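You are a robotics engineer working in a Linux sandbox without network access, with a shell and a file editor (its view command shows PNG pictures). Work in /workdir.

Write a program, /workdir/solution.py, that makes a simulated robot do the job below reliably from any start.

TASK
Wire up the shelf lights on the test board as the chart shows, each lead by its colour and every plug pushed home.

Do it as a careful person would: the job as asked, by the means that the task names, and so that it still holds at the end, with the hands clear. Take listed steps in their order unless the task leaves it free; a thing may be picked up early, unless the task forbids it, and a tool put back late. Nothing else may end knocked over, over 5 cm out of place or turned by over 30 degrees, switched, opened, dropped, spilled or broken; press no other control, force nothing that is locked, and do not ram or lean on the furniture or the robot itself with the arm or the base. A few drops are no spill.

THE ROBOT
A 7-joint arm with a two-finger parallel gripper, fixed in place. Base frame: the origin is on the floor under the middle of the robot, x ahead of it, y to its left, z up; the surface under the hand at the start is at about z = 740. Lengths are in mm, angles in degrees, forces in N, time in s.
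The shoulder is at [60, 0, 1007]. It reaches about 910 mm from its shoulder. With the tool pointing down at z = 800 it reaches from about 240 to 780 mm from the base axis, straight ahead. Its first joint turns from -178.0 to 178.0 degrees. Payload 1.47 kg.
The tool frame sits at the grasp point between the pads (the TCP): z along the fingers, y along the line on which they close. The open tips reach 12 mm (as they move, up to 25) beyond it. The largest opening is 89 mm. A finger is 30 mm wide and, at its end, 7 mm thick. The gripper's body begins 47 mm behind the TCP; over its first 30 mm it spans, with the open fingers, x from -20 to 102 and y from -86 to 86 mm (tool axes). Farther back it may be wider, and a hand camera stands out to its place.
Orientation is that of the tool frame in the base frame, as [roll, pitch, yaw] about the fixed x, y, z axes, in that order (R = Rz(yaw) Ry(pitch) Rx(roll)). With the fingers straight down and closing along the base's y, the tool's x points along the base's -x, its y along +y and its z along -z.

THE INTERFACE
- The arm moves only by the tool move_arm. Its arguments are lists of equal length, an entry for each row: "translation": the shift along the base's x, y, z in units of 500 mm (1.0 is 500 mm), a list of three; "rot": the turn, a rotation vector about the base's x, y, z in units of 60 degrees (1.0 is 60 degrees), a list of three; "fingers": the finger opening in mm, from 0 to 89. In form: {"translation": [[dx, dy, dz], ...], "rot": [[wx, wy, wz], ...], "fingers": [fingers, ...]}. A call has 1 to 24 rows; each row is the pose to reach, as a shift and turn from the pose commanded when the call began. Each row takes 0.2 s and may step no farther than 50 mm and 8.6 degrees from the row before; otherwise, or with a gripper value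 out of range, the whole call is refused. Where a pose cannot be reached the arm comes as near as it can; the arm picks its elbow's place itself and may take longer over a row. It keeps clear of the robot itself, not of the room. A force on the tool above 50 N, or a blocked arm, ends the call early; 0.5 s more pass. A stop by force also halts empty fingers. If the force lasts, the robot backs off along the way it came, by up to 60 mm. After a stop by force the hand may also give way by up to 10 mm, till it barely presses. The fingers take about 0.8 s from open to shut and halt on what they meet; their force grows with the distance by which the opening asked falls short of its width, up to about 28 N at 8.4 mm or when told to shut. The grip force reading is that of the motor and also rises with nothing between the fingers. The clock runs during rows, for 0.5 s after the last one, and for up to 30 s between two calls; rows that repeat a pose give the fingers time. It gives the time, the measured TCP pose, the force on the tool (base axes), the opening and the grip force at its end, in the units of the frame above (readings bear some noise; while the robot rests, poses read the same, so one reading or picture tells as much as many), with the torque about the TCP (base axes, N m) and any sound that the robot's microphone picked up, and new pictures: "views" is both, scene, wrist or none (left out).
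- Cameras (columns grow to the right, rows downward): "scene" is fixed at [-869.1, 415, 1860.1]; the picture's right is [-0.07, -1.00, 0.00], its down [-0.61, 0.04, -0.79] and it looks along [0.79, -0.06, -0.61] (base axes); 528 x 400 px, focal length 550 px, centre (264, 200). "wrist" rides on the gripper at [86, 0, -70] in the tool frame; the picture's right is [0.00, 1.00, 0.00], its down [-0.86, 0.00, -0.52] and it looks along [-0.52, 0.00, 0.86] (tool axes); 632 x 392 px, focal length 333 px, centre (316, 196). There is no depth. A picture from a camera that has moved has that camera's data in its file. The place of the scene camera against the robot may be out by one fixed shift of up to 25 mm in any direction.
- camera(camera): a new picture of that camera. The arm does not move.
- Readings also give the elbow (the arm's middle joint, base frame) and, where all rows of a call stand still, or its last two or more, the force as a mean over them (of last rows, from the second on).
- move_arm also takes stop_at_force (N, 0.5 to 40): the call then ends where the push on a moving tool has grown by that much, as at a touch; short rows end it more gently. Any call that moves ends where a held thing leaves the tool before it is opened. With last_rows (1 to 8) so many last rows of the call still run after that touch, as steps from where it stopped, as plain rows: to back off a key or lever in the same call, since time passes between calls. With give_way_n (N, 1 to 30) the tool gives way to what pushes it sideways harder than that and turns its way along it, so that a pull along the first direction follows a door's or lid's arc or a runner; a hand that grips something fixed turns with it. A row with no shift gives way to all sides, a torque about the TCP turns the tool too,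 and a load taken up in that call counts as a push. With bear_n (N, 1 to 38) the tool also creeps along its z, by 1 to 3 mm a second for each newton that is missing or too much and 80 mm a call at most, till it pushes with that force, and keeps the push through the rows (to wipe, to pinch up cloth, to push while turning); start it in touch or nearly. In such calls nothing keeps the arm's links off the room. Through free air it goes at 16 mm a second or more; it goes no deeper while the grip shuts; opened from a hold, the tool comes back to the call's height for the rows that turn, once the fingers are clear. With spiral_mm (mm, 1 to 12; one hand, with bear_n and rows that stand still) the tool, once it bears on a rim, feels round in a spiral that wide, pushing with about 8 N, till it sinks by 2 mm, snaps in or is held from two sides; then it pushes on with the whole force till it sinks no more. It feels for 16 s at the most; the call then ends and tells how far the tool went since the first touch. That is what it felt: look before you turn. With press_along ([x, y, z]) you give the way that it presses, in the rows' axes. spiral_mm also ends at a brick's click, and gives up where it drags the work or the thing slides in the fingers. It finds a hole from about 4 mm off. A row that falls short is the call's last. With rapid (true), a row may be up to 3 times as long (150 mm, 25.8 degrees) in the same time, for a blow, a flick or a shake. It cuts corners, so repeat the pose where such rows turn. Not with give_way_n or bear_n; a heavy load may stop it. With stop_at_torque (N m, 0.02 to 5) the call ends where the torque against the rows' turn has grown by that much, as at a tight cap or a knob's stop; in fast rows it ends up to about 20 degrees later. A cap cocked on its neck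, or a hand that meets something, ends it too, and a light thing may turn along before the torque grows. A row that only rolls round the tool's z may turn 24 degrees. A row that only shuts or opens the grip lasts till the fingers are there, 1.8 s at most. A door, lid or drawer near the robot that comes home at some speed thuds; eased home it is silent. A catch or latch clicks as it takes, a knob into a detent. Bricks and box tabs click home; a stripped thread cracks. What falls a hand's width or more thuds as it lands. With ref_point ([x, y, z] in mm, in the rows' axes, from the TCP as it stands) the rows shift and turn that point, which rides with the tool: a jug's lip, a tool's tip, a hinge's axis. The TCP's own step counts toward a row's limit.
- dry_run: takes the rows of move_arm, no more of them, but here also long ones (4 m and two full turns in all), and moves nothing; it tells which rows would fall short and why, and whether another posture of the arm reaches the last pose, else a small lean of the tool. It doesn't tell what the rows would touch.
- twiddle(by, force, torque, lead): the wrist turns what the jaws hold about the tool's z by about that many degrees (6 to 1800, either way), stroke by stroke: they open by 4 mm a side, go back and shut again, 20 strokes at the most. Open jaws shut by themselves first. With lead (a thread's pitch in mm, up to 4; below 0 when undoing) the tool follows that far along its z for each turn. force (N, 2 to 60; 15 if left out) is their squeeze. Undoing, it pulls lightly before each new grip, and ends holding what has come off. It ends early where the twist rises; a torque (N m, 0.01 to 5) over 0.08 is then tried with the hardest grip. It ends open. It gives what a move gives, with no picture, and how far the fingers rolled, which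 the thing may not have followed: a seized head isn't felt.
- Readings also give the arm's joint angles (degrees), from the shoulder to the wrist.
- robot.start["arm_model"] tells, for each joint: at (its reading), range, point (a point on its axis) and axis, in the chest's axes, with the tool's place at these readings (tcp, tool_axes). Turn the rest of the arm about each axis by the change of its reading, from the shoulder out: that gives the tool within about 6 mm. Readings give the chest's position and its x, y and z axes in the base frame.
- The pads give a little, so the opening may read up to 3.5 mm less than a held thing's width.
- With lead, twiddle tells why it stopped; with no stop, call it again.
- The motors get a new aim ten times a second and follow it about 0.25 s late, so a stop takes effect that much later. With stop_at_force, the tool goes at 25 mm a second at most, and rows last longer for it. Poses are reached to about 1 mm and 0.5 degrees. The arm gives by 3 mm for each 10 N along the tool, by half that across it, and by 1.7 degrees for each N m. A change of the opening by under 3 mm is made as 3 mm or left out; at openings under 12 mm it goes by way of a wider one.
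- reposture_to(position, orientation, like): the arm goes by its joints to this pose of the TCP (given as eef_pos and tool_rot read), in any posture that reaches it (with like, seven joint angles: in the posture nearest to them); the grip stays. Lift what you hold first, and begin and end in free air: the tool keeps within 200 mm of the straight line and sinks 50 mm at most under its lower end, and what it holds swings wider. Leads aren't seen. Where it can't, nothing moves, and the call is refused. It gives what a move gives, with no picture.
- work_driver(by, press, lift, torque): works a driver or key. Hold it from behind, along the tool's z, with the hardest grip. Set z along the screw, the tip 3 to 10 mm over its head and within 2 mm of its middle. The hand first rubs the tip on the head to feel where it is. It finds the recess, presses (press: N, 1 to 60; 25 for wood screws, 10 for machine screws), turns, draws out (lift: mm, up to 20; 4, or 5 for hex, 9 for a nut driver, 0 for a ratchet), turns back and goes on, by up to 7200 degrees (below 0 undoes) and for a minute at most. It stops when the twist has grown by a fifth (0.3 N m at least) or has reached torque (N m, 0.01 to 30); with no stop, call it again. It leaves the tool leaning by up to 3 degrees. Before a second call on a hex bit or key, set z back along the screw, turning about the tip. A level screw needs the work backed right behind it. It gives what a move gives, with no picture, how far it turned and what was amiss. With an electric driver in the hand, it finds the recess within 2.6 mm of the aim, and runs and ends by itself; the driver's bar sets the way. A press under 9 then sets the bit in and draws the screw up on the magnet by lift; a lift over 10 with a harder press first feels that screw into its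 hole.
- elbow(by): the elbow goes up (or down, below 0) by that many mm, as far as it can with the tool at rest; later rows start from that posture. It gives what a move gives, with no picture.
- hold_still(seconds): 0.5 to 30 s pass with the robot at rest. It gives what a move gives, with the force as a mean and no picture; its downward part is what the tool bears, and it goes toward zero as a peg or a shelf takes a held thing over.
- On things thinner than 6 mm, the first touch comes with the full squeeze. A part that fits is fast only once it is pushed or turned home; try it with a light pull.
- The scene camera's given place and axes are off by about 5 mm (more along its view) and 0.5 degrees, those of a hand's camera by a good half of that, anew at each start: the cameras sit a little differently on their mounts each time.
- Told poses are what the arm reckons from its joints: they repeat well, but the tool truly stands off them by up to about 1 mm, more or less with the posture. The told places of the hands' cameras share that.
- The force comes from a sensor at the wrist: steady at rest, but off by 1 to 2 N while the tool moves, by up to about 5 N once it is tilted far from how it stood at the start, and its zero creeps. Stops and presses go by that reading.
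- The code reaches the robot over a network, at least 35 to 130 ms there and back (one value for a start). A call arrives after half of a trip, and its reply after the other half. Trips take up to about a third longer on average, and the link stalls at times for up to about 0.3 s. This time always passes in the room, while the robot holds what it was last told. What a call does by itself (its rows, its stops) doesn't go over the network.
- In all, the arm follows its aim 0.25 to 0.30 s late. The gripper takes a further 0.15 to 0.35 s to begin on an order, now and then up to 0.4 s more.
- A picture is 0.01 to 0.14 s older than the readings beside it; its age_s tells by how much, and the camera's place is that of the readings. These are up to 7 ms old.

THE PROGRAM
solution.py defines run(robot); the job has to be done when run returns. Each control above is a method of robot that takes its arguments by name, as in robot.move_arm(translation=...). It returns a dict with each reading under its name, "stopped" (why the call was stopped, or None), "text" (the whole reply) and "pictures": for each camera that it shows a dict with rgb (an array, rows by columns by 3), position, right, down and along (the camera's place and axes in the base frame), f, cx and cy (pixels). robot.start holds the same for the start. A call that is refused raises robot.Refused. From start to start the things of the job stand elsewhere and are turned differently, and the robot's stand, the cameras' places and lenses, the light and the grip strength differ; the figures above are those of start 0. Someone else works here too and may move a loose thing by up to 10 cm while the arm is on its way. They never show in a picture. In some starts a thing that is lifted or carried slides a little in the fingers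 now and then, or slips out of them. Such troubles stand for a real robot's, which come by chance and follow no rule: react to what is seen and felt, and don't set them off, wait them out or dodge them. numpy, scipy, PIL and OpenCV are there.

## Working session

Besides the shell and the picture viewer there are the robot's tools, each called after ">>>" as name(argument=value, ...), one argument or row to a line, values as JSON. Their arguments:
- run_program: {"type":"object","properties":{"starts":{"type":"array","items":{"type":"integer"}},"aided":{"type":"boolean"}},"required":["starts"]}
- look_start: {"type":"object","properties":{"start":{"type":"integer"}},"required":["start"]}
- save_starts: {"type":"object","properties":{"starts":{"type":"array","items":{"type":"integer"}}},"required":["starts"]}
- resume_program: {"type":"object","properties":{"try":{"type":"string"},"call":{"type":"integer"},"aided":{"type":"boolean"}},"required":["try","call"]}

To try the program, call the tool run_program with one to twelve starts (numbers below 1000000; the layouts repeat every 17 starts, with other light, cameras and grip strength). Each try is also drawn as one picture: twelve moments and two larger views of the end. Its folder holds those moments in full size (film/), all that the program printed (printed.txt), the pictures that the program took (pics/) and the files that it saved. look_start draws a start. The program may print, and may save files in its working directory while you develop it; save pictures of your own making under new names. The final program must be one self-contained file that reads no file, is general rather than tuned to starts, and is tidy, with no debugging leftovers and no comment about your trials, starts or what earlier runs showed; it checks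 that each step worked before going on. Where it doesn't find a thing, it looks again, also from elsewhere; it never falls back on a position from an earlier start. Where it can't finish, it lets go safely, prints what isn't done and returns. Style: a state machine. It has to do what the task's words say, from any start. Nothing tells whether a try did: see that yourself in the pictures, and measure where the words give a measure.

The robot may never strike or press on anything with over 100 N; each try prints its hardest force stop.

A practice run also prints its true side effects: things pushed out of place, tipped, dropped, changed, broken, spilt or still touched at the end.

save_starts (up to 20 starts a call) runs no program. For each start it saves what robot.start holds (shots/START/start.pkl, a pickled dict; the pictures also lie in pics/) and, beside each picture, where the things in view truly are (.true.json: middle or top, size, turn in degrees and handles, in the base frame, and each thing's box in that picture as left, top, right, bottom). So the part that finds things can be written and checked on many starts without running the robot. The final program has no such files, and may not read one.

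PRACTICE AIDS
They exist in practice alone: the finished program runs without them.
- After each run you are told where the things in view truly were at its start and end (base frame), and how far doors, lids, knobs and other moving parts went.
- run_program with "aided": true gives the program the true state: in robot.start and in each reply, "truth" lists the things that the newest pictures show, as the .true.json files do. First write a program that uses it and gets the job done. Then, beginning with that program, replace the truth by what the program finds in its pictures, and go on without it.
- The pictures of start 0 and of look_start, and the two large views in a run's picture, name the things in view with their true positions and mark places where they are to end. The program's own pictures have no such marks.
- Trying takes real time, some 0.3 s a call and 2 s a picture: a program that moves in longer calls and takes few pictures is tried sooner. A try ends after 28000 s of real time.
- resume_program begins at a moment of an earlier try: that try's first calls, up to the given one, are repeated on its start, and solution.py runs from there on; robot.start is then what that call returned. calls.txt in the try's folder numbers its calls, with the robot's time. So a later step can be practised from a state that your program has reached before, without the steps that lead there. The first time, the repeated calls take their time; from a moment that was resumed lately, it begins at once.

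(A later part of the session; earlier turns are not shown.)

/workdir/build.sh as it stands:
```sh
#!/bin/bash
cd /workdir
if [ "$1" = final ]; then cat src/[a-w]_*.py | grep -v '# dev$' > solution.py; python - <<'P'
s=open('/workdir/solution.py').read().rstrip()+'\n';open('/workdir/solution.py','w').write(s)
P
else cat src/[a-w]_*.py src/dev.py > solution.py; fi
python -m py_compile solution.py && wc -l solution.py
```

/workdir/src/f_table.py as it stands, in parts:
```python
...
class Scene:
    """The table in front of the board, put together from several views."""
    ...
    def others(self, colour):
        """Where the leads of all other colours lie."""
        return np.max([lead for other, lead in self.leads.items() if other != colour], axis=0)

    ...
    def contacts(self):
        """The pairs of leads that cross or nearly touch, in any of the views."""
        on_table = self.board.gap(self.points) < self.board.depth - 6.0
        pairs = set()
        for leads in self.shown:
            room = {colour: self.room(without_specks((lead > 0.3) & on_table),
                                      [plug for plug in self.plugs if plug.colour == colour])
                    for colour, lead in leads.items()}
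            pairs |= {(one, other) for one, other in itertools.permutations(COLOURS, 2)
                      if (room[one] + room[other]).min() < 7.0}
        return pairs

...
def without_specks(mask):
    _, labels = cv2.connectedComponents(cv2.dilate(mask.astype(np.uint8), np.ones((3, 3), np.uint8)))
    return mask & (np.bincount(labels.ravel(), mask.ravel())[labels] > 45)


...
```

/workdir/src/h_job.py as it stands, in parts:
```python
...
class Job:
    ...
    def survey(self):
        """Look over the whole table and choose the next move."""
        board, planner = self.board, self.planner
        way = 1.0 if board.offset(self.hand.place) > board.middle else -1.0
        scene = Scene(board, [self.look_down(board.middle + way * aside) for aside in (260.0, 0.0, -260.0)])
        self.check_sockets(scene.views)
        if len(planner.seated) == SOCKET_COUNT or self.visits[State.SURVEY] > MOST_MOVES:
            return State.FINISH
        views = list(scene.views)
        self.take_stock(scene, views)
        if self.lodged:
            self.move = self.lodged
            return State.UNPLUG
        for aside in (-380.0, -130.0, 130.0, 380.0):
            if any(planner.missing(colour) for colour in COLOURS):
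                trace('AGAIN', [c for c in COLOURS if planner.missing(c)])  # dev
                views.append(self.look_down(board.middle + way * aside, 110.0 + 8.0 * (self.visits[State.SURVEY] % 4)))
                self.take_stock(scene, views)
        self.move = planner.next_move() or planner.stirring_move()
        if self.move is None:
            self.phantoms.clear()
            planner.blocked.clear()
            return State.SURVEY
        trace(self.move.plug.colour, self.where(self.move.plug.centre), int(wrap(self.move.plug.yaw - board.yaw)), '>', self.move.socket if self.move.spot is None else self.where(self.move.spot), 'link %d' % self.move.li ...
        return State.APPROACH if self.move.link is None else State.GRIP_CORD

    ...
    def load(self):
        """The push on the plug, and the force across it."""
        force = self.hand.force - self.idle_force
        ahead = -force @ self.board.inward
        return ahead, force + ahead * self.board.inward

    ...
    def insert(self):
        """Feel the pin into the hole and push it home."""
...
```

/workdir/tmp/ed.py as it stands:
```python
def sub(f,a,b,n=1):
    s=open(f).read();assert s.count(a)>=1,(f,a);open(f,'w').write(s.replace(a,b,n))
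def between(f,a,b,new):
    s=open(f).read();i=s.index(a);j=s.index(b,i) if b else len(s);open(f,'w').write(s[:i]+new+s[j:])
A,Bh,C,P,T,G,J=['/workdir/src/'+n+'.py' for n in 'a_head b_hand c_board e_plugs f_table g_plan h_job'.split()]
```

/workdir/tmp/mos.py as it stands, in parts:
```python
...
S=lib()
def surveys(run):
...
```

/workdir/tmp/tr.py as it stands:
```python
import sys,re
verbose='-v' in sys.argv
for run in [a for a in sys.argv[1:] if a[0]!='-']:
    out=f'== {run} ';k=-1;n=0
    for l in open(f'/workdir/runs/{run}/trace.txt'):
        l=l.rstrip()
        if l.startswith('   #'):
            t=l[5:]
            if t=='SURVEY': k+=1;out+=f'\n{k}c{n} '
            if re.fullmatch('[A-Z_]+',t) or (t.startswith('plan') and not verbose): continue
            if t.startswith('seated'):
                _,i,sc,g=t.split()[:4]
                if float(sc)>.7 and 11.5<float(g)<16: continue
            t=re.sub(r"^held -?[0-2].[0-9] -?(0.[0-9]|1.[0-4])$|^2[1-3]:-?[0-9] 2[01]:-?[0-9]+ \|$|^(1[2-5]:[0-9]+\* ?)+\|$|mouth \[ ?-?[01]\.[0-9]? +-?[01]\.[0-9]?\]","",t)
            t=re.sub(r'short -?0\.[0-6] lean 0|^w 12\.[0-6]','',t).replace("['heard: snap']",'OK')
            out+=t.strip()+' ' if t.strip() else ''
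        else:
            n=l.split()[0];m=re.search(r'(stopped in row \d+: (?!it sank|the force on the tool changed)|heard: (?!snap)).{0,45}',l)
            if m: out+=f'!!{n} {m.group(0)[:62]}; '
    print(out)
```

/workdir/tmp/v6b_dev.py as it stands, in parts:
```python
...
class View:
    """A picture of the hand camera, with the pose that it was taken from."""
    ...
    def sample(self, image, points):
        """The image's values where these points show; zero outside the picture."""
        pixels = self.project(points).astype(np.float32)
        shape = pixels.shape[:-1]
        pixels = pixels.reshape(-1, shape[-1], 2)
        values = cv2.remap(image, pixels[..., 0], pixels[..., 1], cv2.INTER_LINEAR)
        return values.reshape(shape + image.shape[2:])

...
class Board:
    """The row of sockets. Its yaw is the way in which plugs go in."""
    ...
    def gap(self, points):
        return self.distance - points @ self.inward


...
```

```bash
cd /workdir && sed -n 330,600p src/h_job.py; cat src/dev.py; cat tmp/ct3.py tmp/plan.py
```

```text
        across = point + steps(12.0, 0.5)[:, None] * heading(yaw + 90.0)
        match = view.sample(view.cords[plug.colour], across[:, None] + steps(8.0, 2.0)[:, None] * heading(yaw)).mean(axis=1)
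        found = across[np.convolve(match, np.ones(5), "same").argmax()]
        if match.max() < 0.3 or self.lower_fingers(found, yaw, 0.5) > 2.0:
            return self.blocked(point)
        self.close_on(found, heading(yaw))
        if not 1.0 < self.hand.width < 5.0:
            return self.blocked(point)
        self.planner.snagged.discard(plug.colour)
        return self.setback(State.PARK)

    def unplug(self):
        """Take a plug that is not home, to draw it out and start afresh. It droops in its socket."""
        hand = self.hand
        self.held = Held(np.array([PINCH_BACK + 2.0, 0.0, FINGER_REACH - PLUG_RADIUS - 3.0]), 0.0)
        gap = max(self.board.gap(self.move.plug.centre), SEATED_GAP)
        hand.travel(*self.pose_at_socket(60.0, 120.0))
        hand.move(*self.pose_at_socket(gap, 45.0), opening=NARROW + 4.0, settle=2)
        if not hand.aim(*self.pose_at_socket(gap), stop_at_force=8.0):
            return self.setback()
        hand.move(opening=0.0)
        trace('UNPLUG', round(gap, 1), hand.width)  # dev
        if hand.width < PLUG_RADIUS:
            self.tried.remove(self.move.socket)
            return self.setback()
        return self.withdraw()

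    # ---- Moving a lead ----

    def park(self):
        """Lay the held plug or cord down on its spot, or short of it if the cord gets tight."""
        hand, move = self.hand, self.move
        axes = tool_axes(self.board.yaw, self.held.pitch) if move.link is None else hand.axes
        place = move.spot - axes @ self.held.centre
        height = max(place[2] + 22.0, hand.place[2])
        start = np.r_[hand.place[:2], height]
        if not (hand.move(start, stop_at_force=TUG) and hand.move(np.r_[place[:2], height], axes, stop_at_force=TUG)):
            hand.move(0.8 * hand.place + 0.2 * start)
            self.planner.setbacks[move.plug.colour] += 1
        hand.move(np.r_[hand.place[:2], place[2] + 0.5], step=3.0, stop_at_force=4.0)
        self.planner.blocked.clear()
        return State.RELEASE

    def pose_at_socket(self, gap, rise=0.0):
        """The pose that holds the plug's middle this far in front of its socket,
        rolled round the plug as far as the reach needs."""
        hand, board = self.hand, self.board
        socket = board.socket(self.move.socket)
        side = np.sign(wrap(hand.bearing(socket) - board.yaw))
        for roll in np.arange(0.0, 40.0):
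            axes = turn_about(board.inward, side * roll) @ tool_axes(board.yaw, self.held.pitch)
            if hand.excess_reach(socket - axes @ self.held.centre, axes) < -5.0:
                break
        return socket - gap * board.inward + rise * UP - axes @ self.held.centre, axes

    def held_centre(self):
        place, axes = self.hand.measured
        return place + axes @ self.held.centre

    def put_back(self):
        """Lay the held plug down in front of the board, to take it afresh."""
        board = self.board
        near = board.point(board.offset(self.move.plug.centre + self.hand.place) / 2.0, 130.0, board.table)
        self.move = Move(self.move.plug, spot=self.planner.scene.bare_spot(near) + 4.0 * UP)
        return self.setback(State.PARK)

    def withdraw(self):
        """Pull the held plug out of its socket and put it back."""
        hand = self.hand
        hand.move(hand.place - 40.0 * self.board.inward, step=2.0, stop_at_force=40.0)
        if hand.width < PLUG_RADIUS or hand.reading["stopped"]:
            return self.setback()
        self.tried.discard(self.move.socket)
        return self.put_back()

    def pose_aloft(self, offset, gap, height):
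        """The pose that holds the plug high over the table, leaning outward as far as the reach needs."""
        hand = self.hand
        point = self.board.point(offset, gap, self.board.table + height)
        for lean in np.arange(0.0, 45.0):
            axes = turn_about(heading(hand.bearing(point) - 90.0), lean) @ tool_axes(self.board.yaw, self.held.pitch)
            if hand.excess_reach(point - axes @ self.held.centre, axes) < -15.0:
                break
        return point - axes @ self.held.centre, axes

    def haul(self, poses):
        """Take the held plug through these poses. Returns the state to go on with if that fails."""
        for place, axes in poses:
            arrived = self.hand.move(place, axes, step=25.0, stop_at_force=TUG)
            if not self.holds_plug():
                trace('SLIP!', int(self.hand.place[2] - self.board.table))  # dev
                return self.setback()
            if not arrived:
                trace('TUG!', int(self.hand.place[2] - self.board.table))  # dev
                self.planner.snagged.add(self.move.plug.colour)
                return self.put_back()
        return None

    def pose_above(self):
        """The pose that holds the plug above the other leads, turned as it is."""
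        hand = self.hand
        rise = max(self.board.height + 18.0 - self.held_centre()[2], 0.0)
        return hand.within_reach(hand.place + rise * UP, hand.axes, 0.0), hand.axes

    def lift_out(self):
        """Lift the whole lead out from among the others. Then set its hanging plug down
        and lay the cord in a bow behind it, so that this plug points toward the board."""
        board, move = self.board, self.move
        middle = self.planner.lead(move.plug.colour).mean(axis=0)
        here = board.offset(middle), np.clip(board.gap(middle) - HANG_BACK, 70.0, 150.0)
        offset, gap = board.offset(move.landing), board.gap(move.landing) - HANG_BACK - 20.0
        target = board.offset(move.spot) if move.socket is None else board.offsets[move.socket]
        trace('LIFT', self.where(move.landing))  # dev
        path = ((*here, 0.5 * LEAD_LENGTH),
                (*here, LEAD_LENGTH + 30.0),
                (offset, gap + 20.0, LEAD_LENGTH + 30.0),
                (offset, gap, LEAD_LENGTH - 25.0),
                (offset, gap + 80.0, LEAD_LENGTH - 90.0),
                ((offset + target) / 2.0, min(gap + 110.0, board.depth - PARKING_MARGIN), LEAD_LENGTH - 190.0),
                (target, gap + 60.0, LEAD_LENGTH - 300.0))
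        return self.haul([self.pose_above(), *(self.pose_aloft(*stop) for stop in path)]) or self.onward()

    def carry(self):
        """Take the plug over the other leads to the front of its socket."""
        return self.haul([self.pose_above(), self.pose_at_socket(55.0, 18.0)]) or State.CHECK_GRIP

    def check_grip(self):
        """See how the plug sits in the fingers. What lies behind it may mislead, so a change gets more looks."""
        hand, colour = self.hand, self.move.plug.colour
        shifts = []
        for gap, rise in ((50.0, 0.0), (70.0, 10.0), (45.0, 35.0)):
            hand.move(*self.pose_at_socket(gap, rise), step=20.0, settle=1, look=True)
            if not self.holds_plug():
                return self.setback()
            view = hand.view()
            if held_colour(view, self.held) != colour:
                trace('COLOUR!')  # dev
                return self.put_back()
            front, rear = held_shifts(view, self.held, colour)
            trace('held %.1f %.1f' % (front, rear - front))  # dev
            if abs(front) < 2.8 and abs(rear - front) < 1.5:
                return State.INSERT
            shifts.append((front, rear))
        held = held_pose(view, self.held, *np.median(shifts, axis=0))
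        trace('HELD', held.centre.round(1), round(held.pitch, 1))  # dev
        tilt = abs(held.pitch - self.held.pitch)
        if held.centre[0] < FINGER_HALF - BODY_HALF + 1.0 or tilt > 9.0 + 2.0 * self.planner.setbacks[colour]:
            self.held.centre = held.centre
            return self.put_back()
        self.held = held
        hand.move(*self.pose_at_socket(50.0), step=20.0)
        return State.INSERT

    # ---- Plugging in ----

    def clicked(self):
        return any("snap" in sound for sound in self.hand.sounds)

    def depth_left(self):
        """How far the held plug still is from home."""
        return self.board.gap(self.held_centre()) - SEATED_GAP

    def load(self):
        """The push on the plug, and the force across it."""
        force = self.hand.force - self.idle_force
        ahead = -force @ self.board.inward
        return ahead, force + ahead * self.board.inward

    def nudge(self, ahead, give=0.8):
        """Go this far toward the socket, giving way sideways and keeping the plug level as the arm bends."""
        hand = self.hand
        turn = self.pose_at_socket(0.0)[1] @ hand.measured[1].T
        pin = hand.place + hand.axes @ self.held.centre + PLUG_HALF * self.board.inward
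        shift = ahead * self.board.inward + give * self.load()[1] / STIFFNESS
        return hand.move(pin + turn @ (hand.place - pin) + shift, turn @ hand.axes, settle=1)

    def push(self, most, done, give=0.8):
        """Push in by small steps, till done() or with this force."""
        profile = []  # dev
        for _ in range(30):
            if done() or self.load()[0] > most or not self.nudge(1.5, give):
                break
            profile.append('%.0f:%.0f%s' % (self.depth_left() + SEATED_GAP, self.load()[0], '*' * self.clicked()))  # dev
        if profile: trace(*profile[-2:], '|')  # dev

    def ease_off(self):
        for _ in range(5):
            if self.load()[0] > 2.0:
                self.nudge(-1.4 * self.load()[0] / STIFFNESS)

    def push_home(self, most, give=0.8):
        """Push till the plug clicks and sits firmly, or till it slides in the fingers."""
        self.push(most, lambda: self.clicked() or self.depth_left() < -2.0, give)
        if self.clicked():
            self.push(16.0, lambda: self.depth_left() < -3.0)
        self.ease_off()
        trace('mouth', np.round(self.hand.axes.T @ (self.held_centre() - self.board.socket(self.move.socket)), 1)[1:], self.hand.sounds)  # dev
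        if self.clicked():
            self.planner.seated.add(self.move.socket)
            self.planner.blocked.clear()
        return self.clicked()

    def insert(self):
        """Feel the pin into the hole and push it home."""
        def entered():
            return self.depth_left() < ENTERED_GAP - SEATED_GAP

        hand = self.hand
        hand.aim(*self.pose_at_socket(PLUG_HALF + 2.5), step=15.0)
        self.idle_force = hand.force
        self.tried.add(self.move.socket)
        hand.sounds.clear()
        self.push(11.0, entered)
        if not entered() and self.depth_left() > PLUG_HALF - SEATED_GAP - 2.0:
            trace('SPIRAL')  # dev
            self.ease_off()
            hand.move(settle=2, bear_n=9.0, spiral_mm=4.0, press_along=self.board.inward.tolist())
            if not entered():
                return self.withdraw()
        if not self.holds_plug():
            return self.setback()
        if self.push_home(27.0):
            return State.RELEASE
        self.misses += 1
        return State.SHOVE if entered() and self.misses % 2 == 0 else self.withdraw()

    def shove(self):
        """A tight plug slides in the fingers, so take it by its strain relief and push on its body."""
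        hand = self.hand
        hand.move(opening=NARROW - 4.0)
        self.held = Held(np.array([BODY_HALF + FINGER_HALF, 0.0, FINGER_REACH - 7.0]), 0.0)
        hand.aim(*self.pose_at_socket(ENTERED_GAP + 2.0, -3.0), step=10.0)
        hand.move(opening=0.0)
        trace('SHOVE w', hand.width)  # dev
        hand.aim(*self.pose_at_socket(ENTERED_GAP + 2.0))
        return State.RELEASE if 1.0 < hand.width < 9.0 and self.push_home(38.0, 0.3) else self.setback()

    def release(self):
        """Let go and draw the hand up, clear of the board. A cord that hangs on a finger is shaken off."""
        hand, board = self.hand, self.board
        hand.move(opening=NARROW)
        hand.move(hand.place - 3.0 * board.inward - 30.0 * hand.axes[:, 2], stop_at_force=15.0)
        low, axes = hand.place + 25.0 * UP, tool_axes(angle_of(hand.axes[:, 0]))
        above = board.point(board.offset(low), max(board.gap(low), 45.0), max(low[2], board.table + 180.0))
        for opening in (60.0, 4.0, WIDE_OPEN):
            if hand.move(hand.within_reach(above, axes), axes, stop_at_force=TUG):
                break
            trace('HOOK!')  # dev
            hand.move(low, stop_at_force=TUG)
            hand.move(opening=opening)
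        return State.SURVEY

    def finish(self):
        """The hand is open and high above the table by now; tell how far the job got."""
        if self.planner is None:
            print("Not done: could not make out the board and its chart; no lead is plugged in.")
            return State.END
        for index, colour in enumerate(self.planner.chart):
            if index not in self.planner.seated:
                print(f"Not done: no {colour} plug is home in socket {index + 1} from the left.")
        print(f"{len(self.planner.seated)} of {SOCKET_COUNT} plugs are home.")
        return State.END


def run(robot):
    Job(robot).run()




# ---- development shim (not in the final program) ----
import pickle as _pickle, time as _time, traceback as _tb
_STD=('clock','eef_pos','tool_rot','ft_force','wrist_torque','width','grip_force','joint','elbow','chest')
class _Spy:
    def __init__(s,robot):
        s._r=robot; s.start=robot.start; s.Refused=robot.Refused; s.n=0
        s.f=open('log.pkl','wb'); s.t=open('trace.txt','w'); _pickle.dump((0,'start',{},robot.start),s.f)
    def __getattr__(s,name):
        fn=getattr(s._r,name)
        def call(**k):
            r=fn(**k); s.n+=1
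            opt={a:b for a,b in k.items() if a not in('translation','rot','fingers')}
            _pickle.dump((s.n,name,opt,r),s.f); s.f.flush()
            ex=[l[:110] for l in r.get('text','').split('\n') if not l.startswith(_STD)]
            print(s.n,name,r.get('clock'),r.get('eef_pos'),r.get('tool_rot'),'F',r.get('ft_force'),'w',r.get('width'),'J',[int(j) for j in r.get('joint angles',[])],opt,ex,file=s.t,flush=True)
            return r
        return call
_run=run
def run(robot):
    global _spy
    _spy=_Spy(robot)
    _run(_spy)
def trace(*a):
    print('   #',*a,file=_spy.t,flush=True)
import sys,itertools;sys.path.insert(0,'/workdir/tmp')
from mos import *
import mos;S=mos.S
N=dict(zip(S.COLOURS,'RYBGK'))
for run in sorted(r for r in os.listdir('/workdir/runs') if r>='010' and os.path.exists(f'/workdir/runs/{r}/board.pkl')):
    b,m=pickle.load(open(f'/workdir/runs/{run}/board.pkl','rb'));B=S.Board(**b);SV=surveys(run)
    sc=S.Scene(B,[S.View(r,m) for n,r in SV[0][:3]]);on=B.gap(sc.points)<B.depth-6;d={}
    for leads in sc.shown:
        room={c:sc.room(S.without_specks((l>.3)&on),[]) for c,l in leads.items()}
        for x,y in itertools.combinations(S.COLOURS,2): d[N[x]+N[y]]=min(d.get(N[x]+N[y],99),(room[x]+room[y]).min())
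    print(f'{run[9:]}({int(run[9:])%17})',*[f'{k}{v:.0f}' for k,v in d.items() if v<20],end=' | ')
# offline: planner's choice on logged surveys; usage plan.py run:k1,k2
import sys;sys.path.insert(0,'/workdir/tmp')
from mos import *
import mos;S=mos.S;S.trace=lambda *a:print(*a,end=' ')
for a in sys.argv[1:]:
    run,sel=a.split(':');b,m=pickle.load(open(f'/workdir/runs/{run}/board.pkl','rb'));B=S.Board(**b);B.depth=294;SV=surveys(run)
    class R: start=log(run)[0][3]
    J=S.Job(R);J.board=B;J.planner=S.Planner(J.hand,B,['red','yellow','red','yellow','blue','green','blue','green','black','black']);J.check_seated=lambda v:None
    for k in eval('np.r_['+sel.replace('~',':')+']'):
        it=iter(SV[k]);J.look_down=lambda *a:S.View(next(it)[1],m)
        T=[t for n,r in SV[k][:3] for t in r.get('truth',[]) if t['name'].endswith('plug')]
        J.planner.seated={i for i in range(10) if any(np.linalg.norm(B.socket(i)-13*B.inward-t['centre'])<6 for t in T)}
        print(run,k,end=': ');J.survey();print()
```

```bash
cd /workdir && ./build.sh dev && cat tmp/mos.py | head -40 && cat > tmp/ct4.py <<'E'
import sys,itertools;sys.path.insert(0,'/workdir/tmp')
from mos import *
import mos;S=mos.S
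run='013_start33'
b,m=pickle.load(open(f'/workdir/runs/{run}/board.pkl','rb'));B=S.Board(**b);SV=surveys(run)
print(B.depth)
sc=S.Scene(B,[S.View(r,m) for n,r in SV[0][:3]]);on=B.gap(sc.points)<B.depth-6
rows=[]
for leads in sc.shown:
    im=np.zeros(on.shape+(3,),np.uint8)
    for c,col in (('blue',(80,120,255)),('green',(0,255,0))):
        im[leads[c]>.3]=np.array(col)//2
        im[S.without_specks((leads[c]>.3)&on)]=col
    rows.append(im[::-1,::-1])
from PIL import Image
Image.fromarray(np.vstack(rows)).save('tmp/a.png')
E
python tmp/ct4.py
```

```text
1835 solution.py
import sys;sys.path.insert(0,'/workdir/tmp')
from load import *
S=lib()
def surveys(run):
    R=dict(readings(run));out=[];cur=None
    for l in open(f'/workdir/runs/{run}/trace.txt'):
        if l.startswith('   #'):
            t=l[5:].strip()
            if t.isupper(): 
                cur=[] if t=='SURVEY' else None
                if cur is not None: out.append(cur)
        elif cur is not None and int(l.split()[0]) in R: cur.append((int(l.split()[0]),R[int(l.split()[0])]))
    return out
def mosaic(B,views,res=1.5,h=15):
    g=B.point(*np.meshgrid(np.arange(B.offsets[0]+110,B.offsets[-1]-90,-res),np.arange(-15,290,res)),B.table+h)
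    near=[(v.sample(v.clear,g)>.5)/np.linalg.norm(g-v.place,axis=-1)+1e-6*(v.sample(np.ones_like(v.clear),g)) for v in views]
    ims=np.array([v.sample(v.balanced*140/np.median(v.rgb[:200]),g) for v in views]);k=np.argmax(near,0)
    return np.take_along_axis(ims,k[None,...,None],0)[0].clip(0,255).astype(np.uint8)
if __name__=='__main__':
    L=[]
    for a in sys.argv[1:]:
        run,*sel=a.split(':')
        b,m=pickle.load(open(f'/workdir/runs/{run}/board.pkl','rb'));B=S.Board(**b);SV=surveys(run)
        for k in (eval('np.r_['+sel[0].replace('~',':')+']') if sel else range(len(SV))):
            if k>=len(SV) or not SV[k]: continue
            im=mosaic(B,[S.View(r,m) for n,r in SV[k][:3]]);cv2.putText(im,f'{run[9:]}:{k} c{SV[k][0][0]}',(3,195),0,.5,(255,0,255),1);L.append(im)
    sheet(L,c=3)
293.0
```

View /workdir/tmp/a.png

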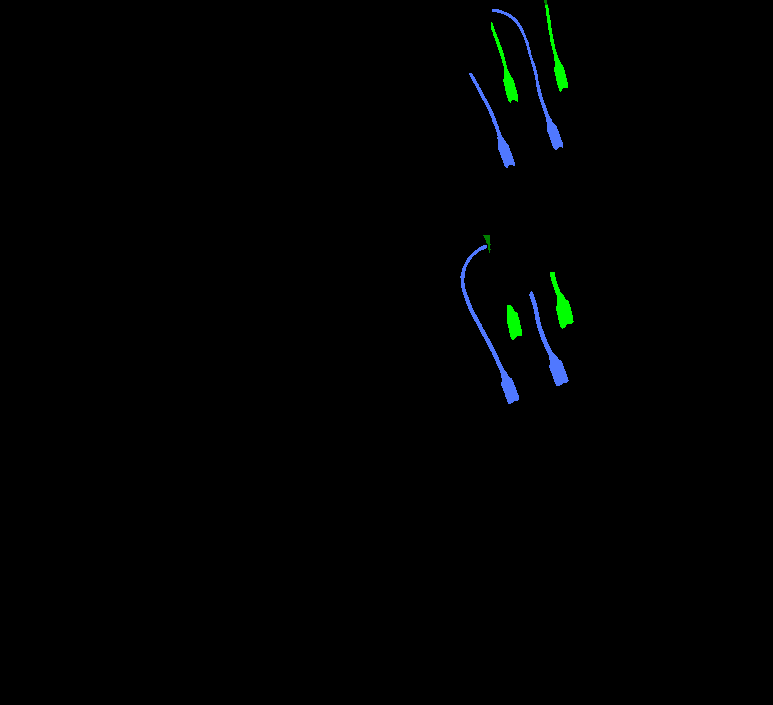

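```bash
cd /workdir && cat > tmp/ct4.py <<'E'
import sys,itertools;sys.path.insert(0,'/workdir/tmp')
from mos import *
import mos;S=mos.S
rows=[]
for run in ('013_start33','013_start19','013_start31'):
    b,m=pickle.load(open(f'/workdir/runs/{run}/board.pkl','rb'));B=S.Board(**b);SV=surveys(run)
    sc=S.Scene(B,[S.View(r,m) for n,r in SV[0][:3]])
    im=np.stack([v.sample(v.clear,sc.points)>.99 for v in sc.views],-1)*110
    im=im+ (sc.others(None)[...,None]>.3)*145
    rows.append(im.astype(np.uint8)[::-1,::-1])
from PIL import Image
Image.fromarray(np.vstack(rows)).save('tmp/a.png')
E
python tmp/ct4.py
```

```text
Traceback (most recent call last):
  File "/workdir/tmp/ct4.py", line 12, in <module>
    Image.fromarray(np.vstack(rows)).save('tmp/a.png')
                    ~~~~~~~~~^^^^^^
ValueError: all the input array dimensions except for the concatenation axis must match exactly, but along dimension 1, the array at index 0 has size 773 and the array at index 1 has size 772
```

View /workdir/tmp/a.png

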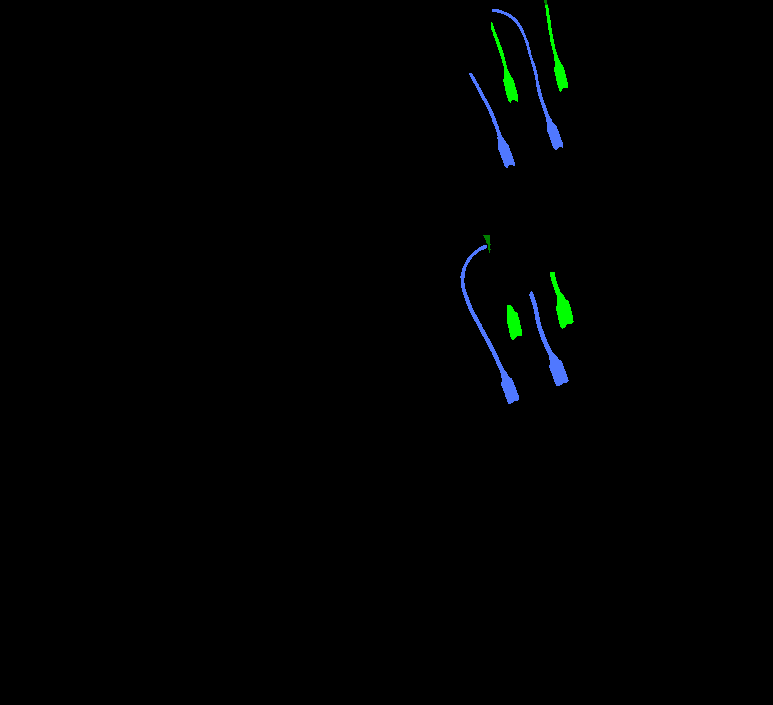

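```bash
cd /workdir && sed -i 's/\[::-1,::-1\])/[::-1,::-1][:,:768])/' tmp/ct4.py && python tmp/ct4.py
```

```text
(no output)
```

View /workdir/tmp/a.png

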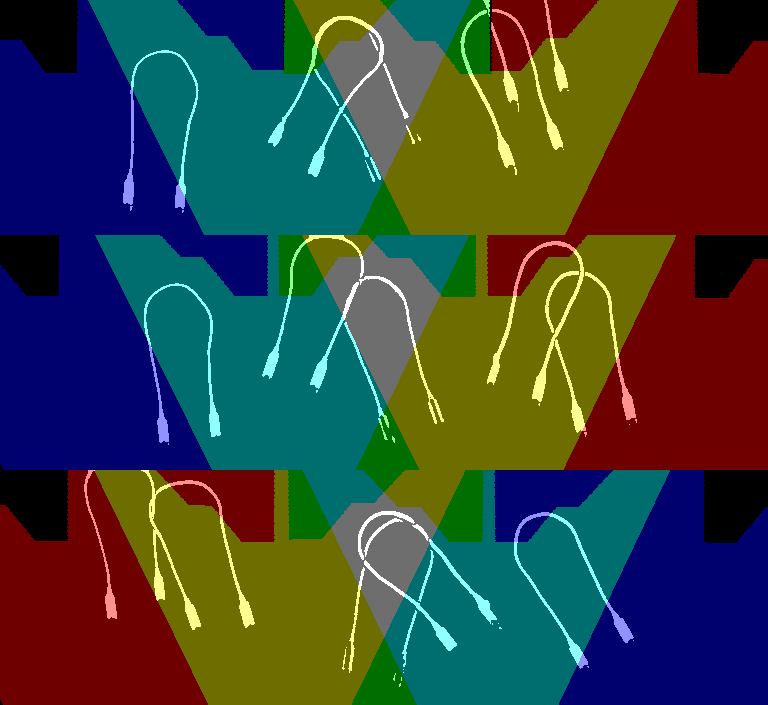

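```bash
cd /workdir && cat > tmp/e1.py <<'E'
import sys;sys.path.insert(0,'/workdir/tmp')
from ed import *
sub(T,'''        """The pairs of leads that cross or nearly touch, in any of the views."""
        on_table = self.board.gap(self.points) < self.board.depth - 6.0
        pairs = set()
        for leads in self.shown:
''','''        """The pairs of leads that cross or nearly touch, in any of the views or where two of them meet."""
        on_table = self.board.gap(self.points) < self.board.depth - 6.0
        pairs = set()
        for leads in [*self.shown, self.leads]:
''')
E
python tmp/e1.py && ./build.sh dev && sed -i 's/for leads in sc.shown:/for leads in [*sc.shown,sc.leads]:/' tmp/ct3.py && python tmp/ct3.py
```

```text
1835 solution.py
1(1) RY19 RK2 BG2 | 10(10) RK2 BK2 | 15(15) BG1 BK3 GK15 | 2(2) RK2 BG1 | 3(3) RK1 | 7(7) RK11 | 11(11) RY1 | 12(12) RY1 BK8 | 13(13) BK4 | 14(14) RY1 BK1 | 16(16) RK2 BG1 | 2(2) RK2 BG1 | 3(3) RK2 | 4(4) RY7 | 5(5) RY1 BG2 BK10 | 6(6) RK2 | 9(9) RY1 BK2 | 16(16) RK2 BG1 | 2(2) RK2 BG1 | 3(3) RK1 | 5(5) RY1 BG2 BK11 | 18(1) RK2 BG1 | 19(2) RK2 BG1 | 20(3) RK2 | 22(5) RY1 BG2 BK11 | 23(6) RK2 | 26(9) RY1 BK2 | 27(10) RK2 BK2 | 28(11) RY0 BG19 | 29(12) RY1 BK7 | 31(14) RY0 BK2 | 32(15) BG2 BK3 GK15 | 33(16) RK2 BG13 | 
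```

```bash
cd /workdir && sed -i 's/for aside in (260.0, 0.0, -260.0)/for aside in (245.0, 0.0, -245.0)/' src/h_job.py && ./build.sh dev && cp solution.py tmp/v7_dev.py && cat tmp/s.sh
```

```text
1835 solution.py
#!/bin/bash
python /workdir/tmp/tr.py "$@" | sed -E 's/[0-9]+:-?[0-9]+\*? //g; s/\| //g; s/felt .*//; s/short -?[01]\.[0-9] lean 0 //; s/seated [0-9] 0.9[0-9] 16.[05] //g; s/; the commanded ;//' | cut -c1-190 | awk '/^==/{printf "\n%s ",$0;next} {sub(/c[0-9]+ /," "); gsub(/yellow/,"Y");gsub(/red /,"R ");gsub(/black/,"K");gsub(/blue/,"B");gsub(/green/,"G");gsub(/SETBACK!/,"X"); if ($0 ~ /X|!|HELD|SPIRAL|AGAIN|link|UNPL|SHOVE|COLOUR/) printf "[%s] ",$0; else {n=split($0,a," "); printf "%s%s>%s%s ",a[1],a[2],($0~/OK/?a[6]:"p"),($0~/LIFT/?"^":"")}}'; echo
```

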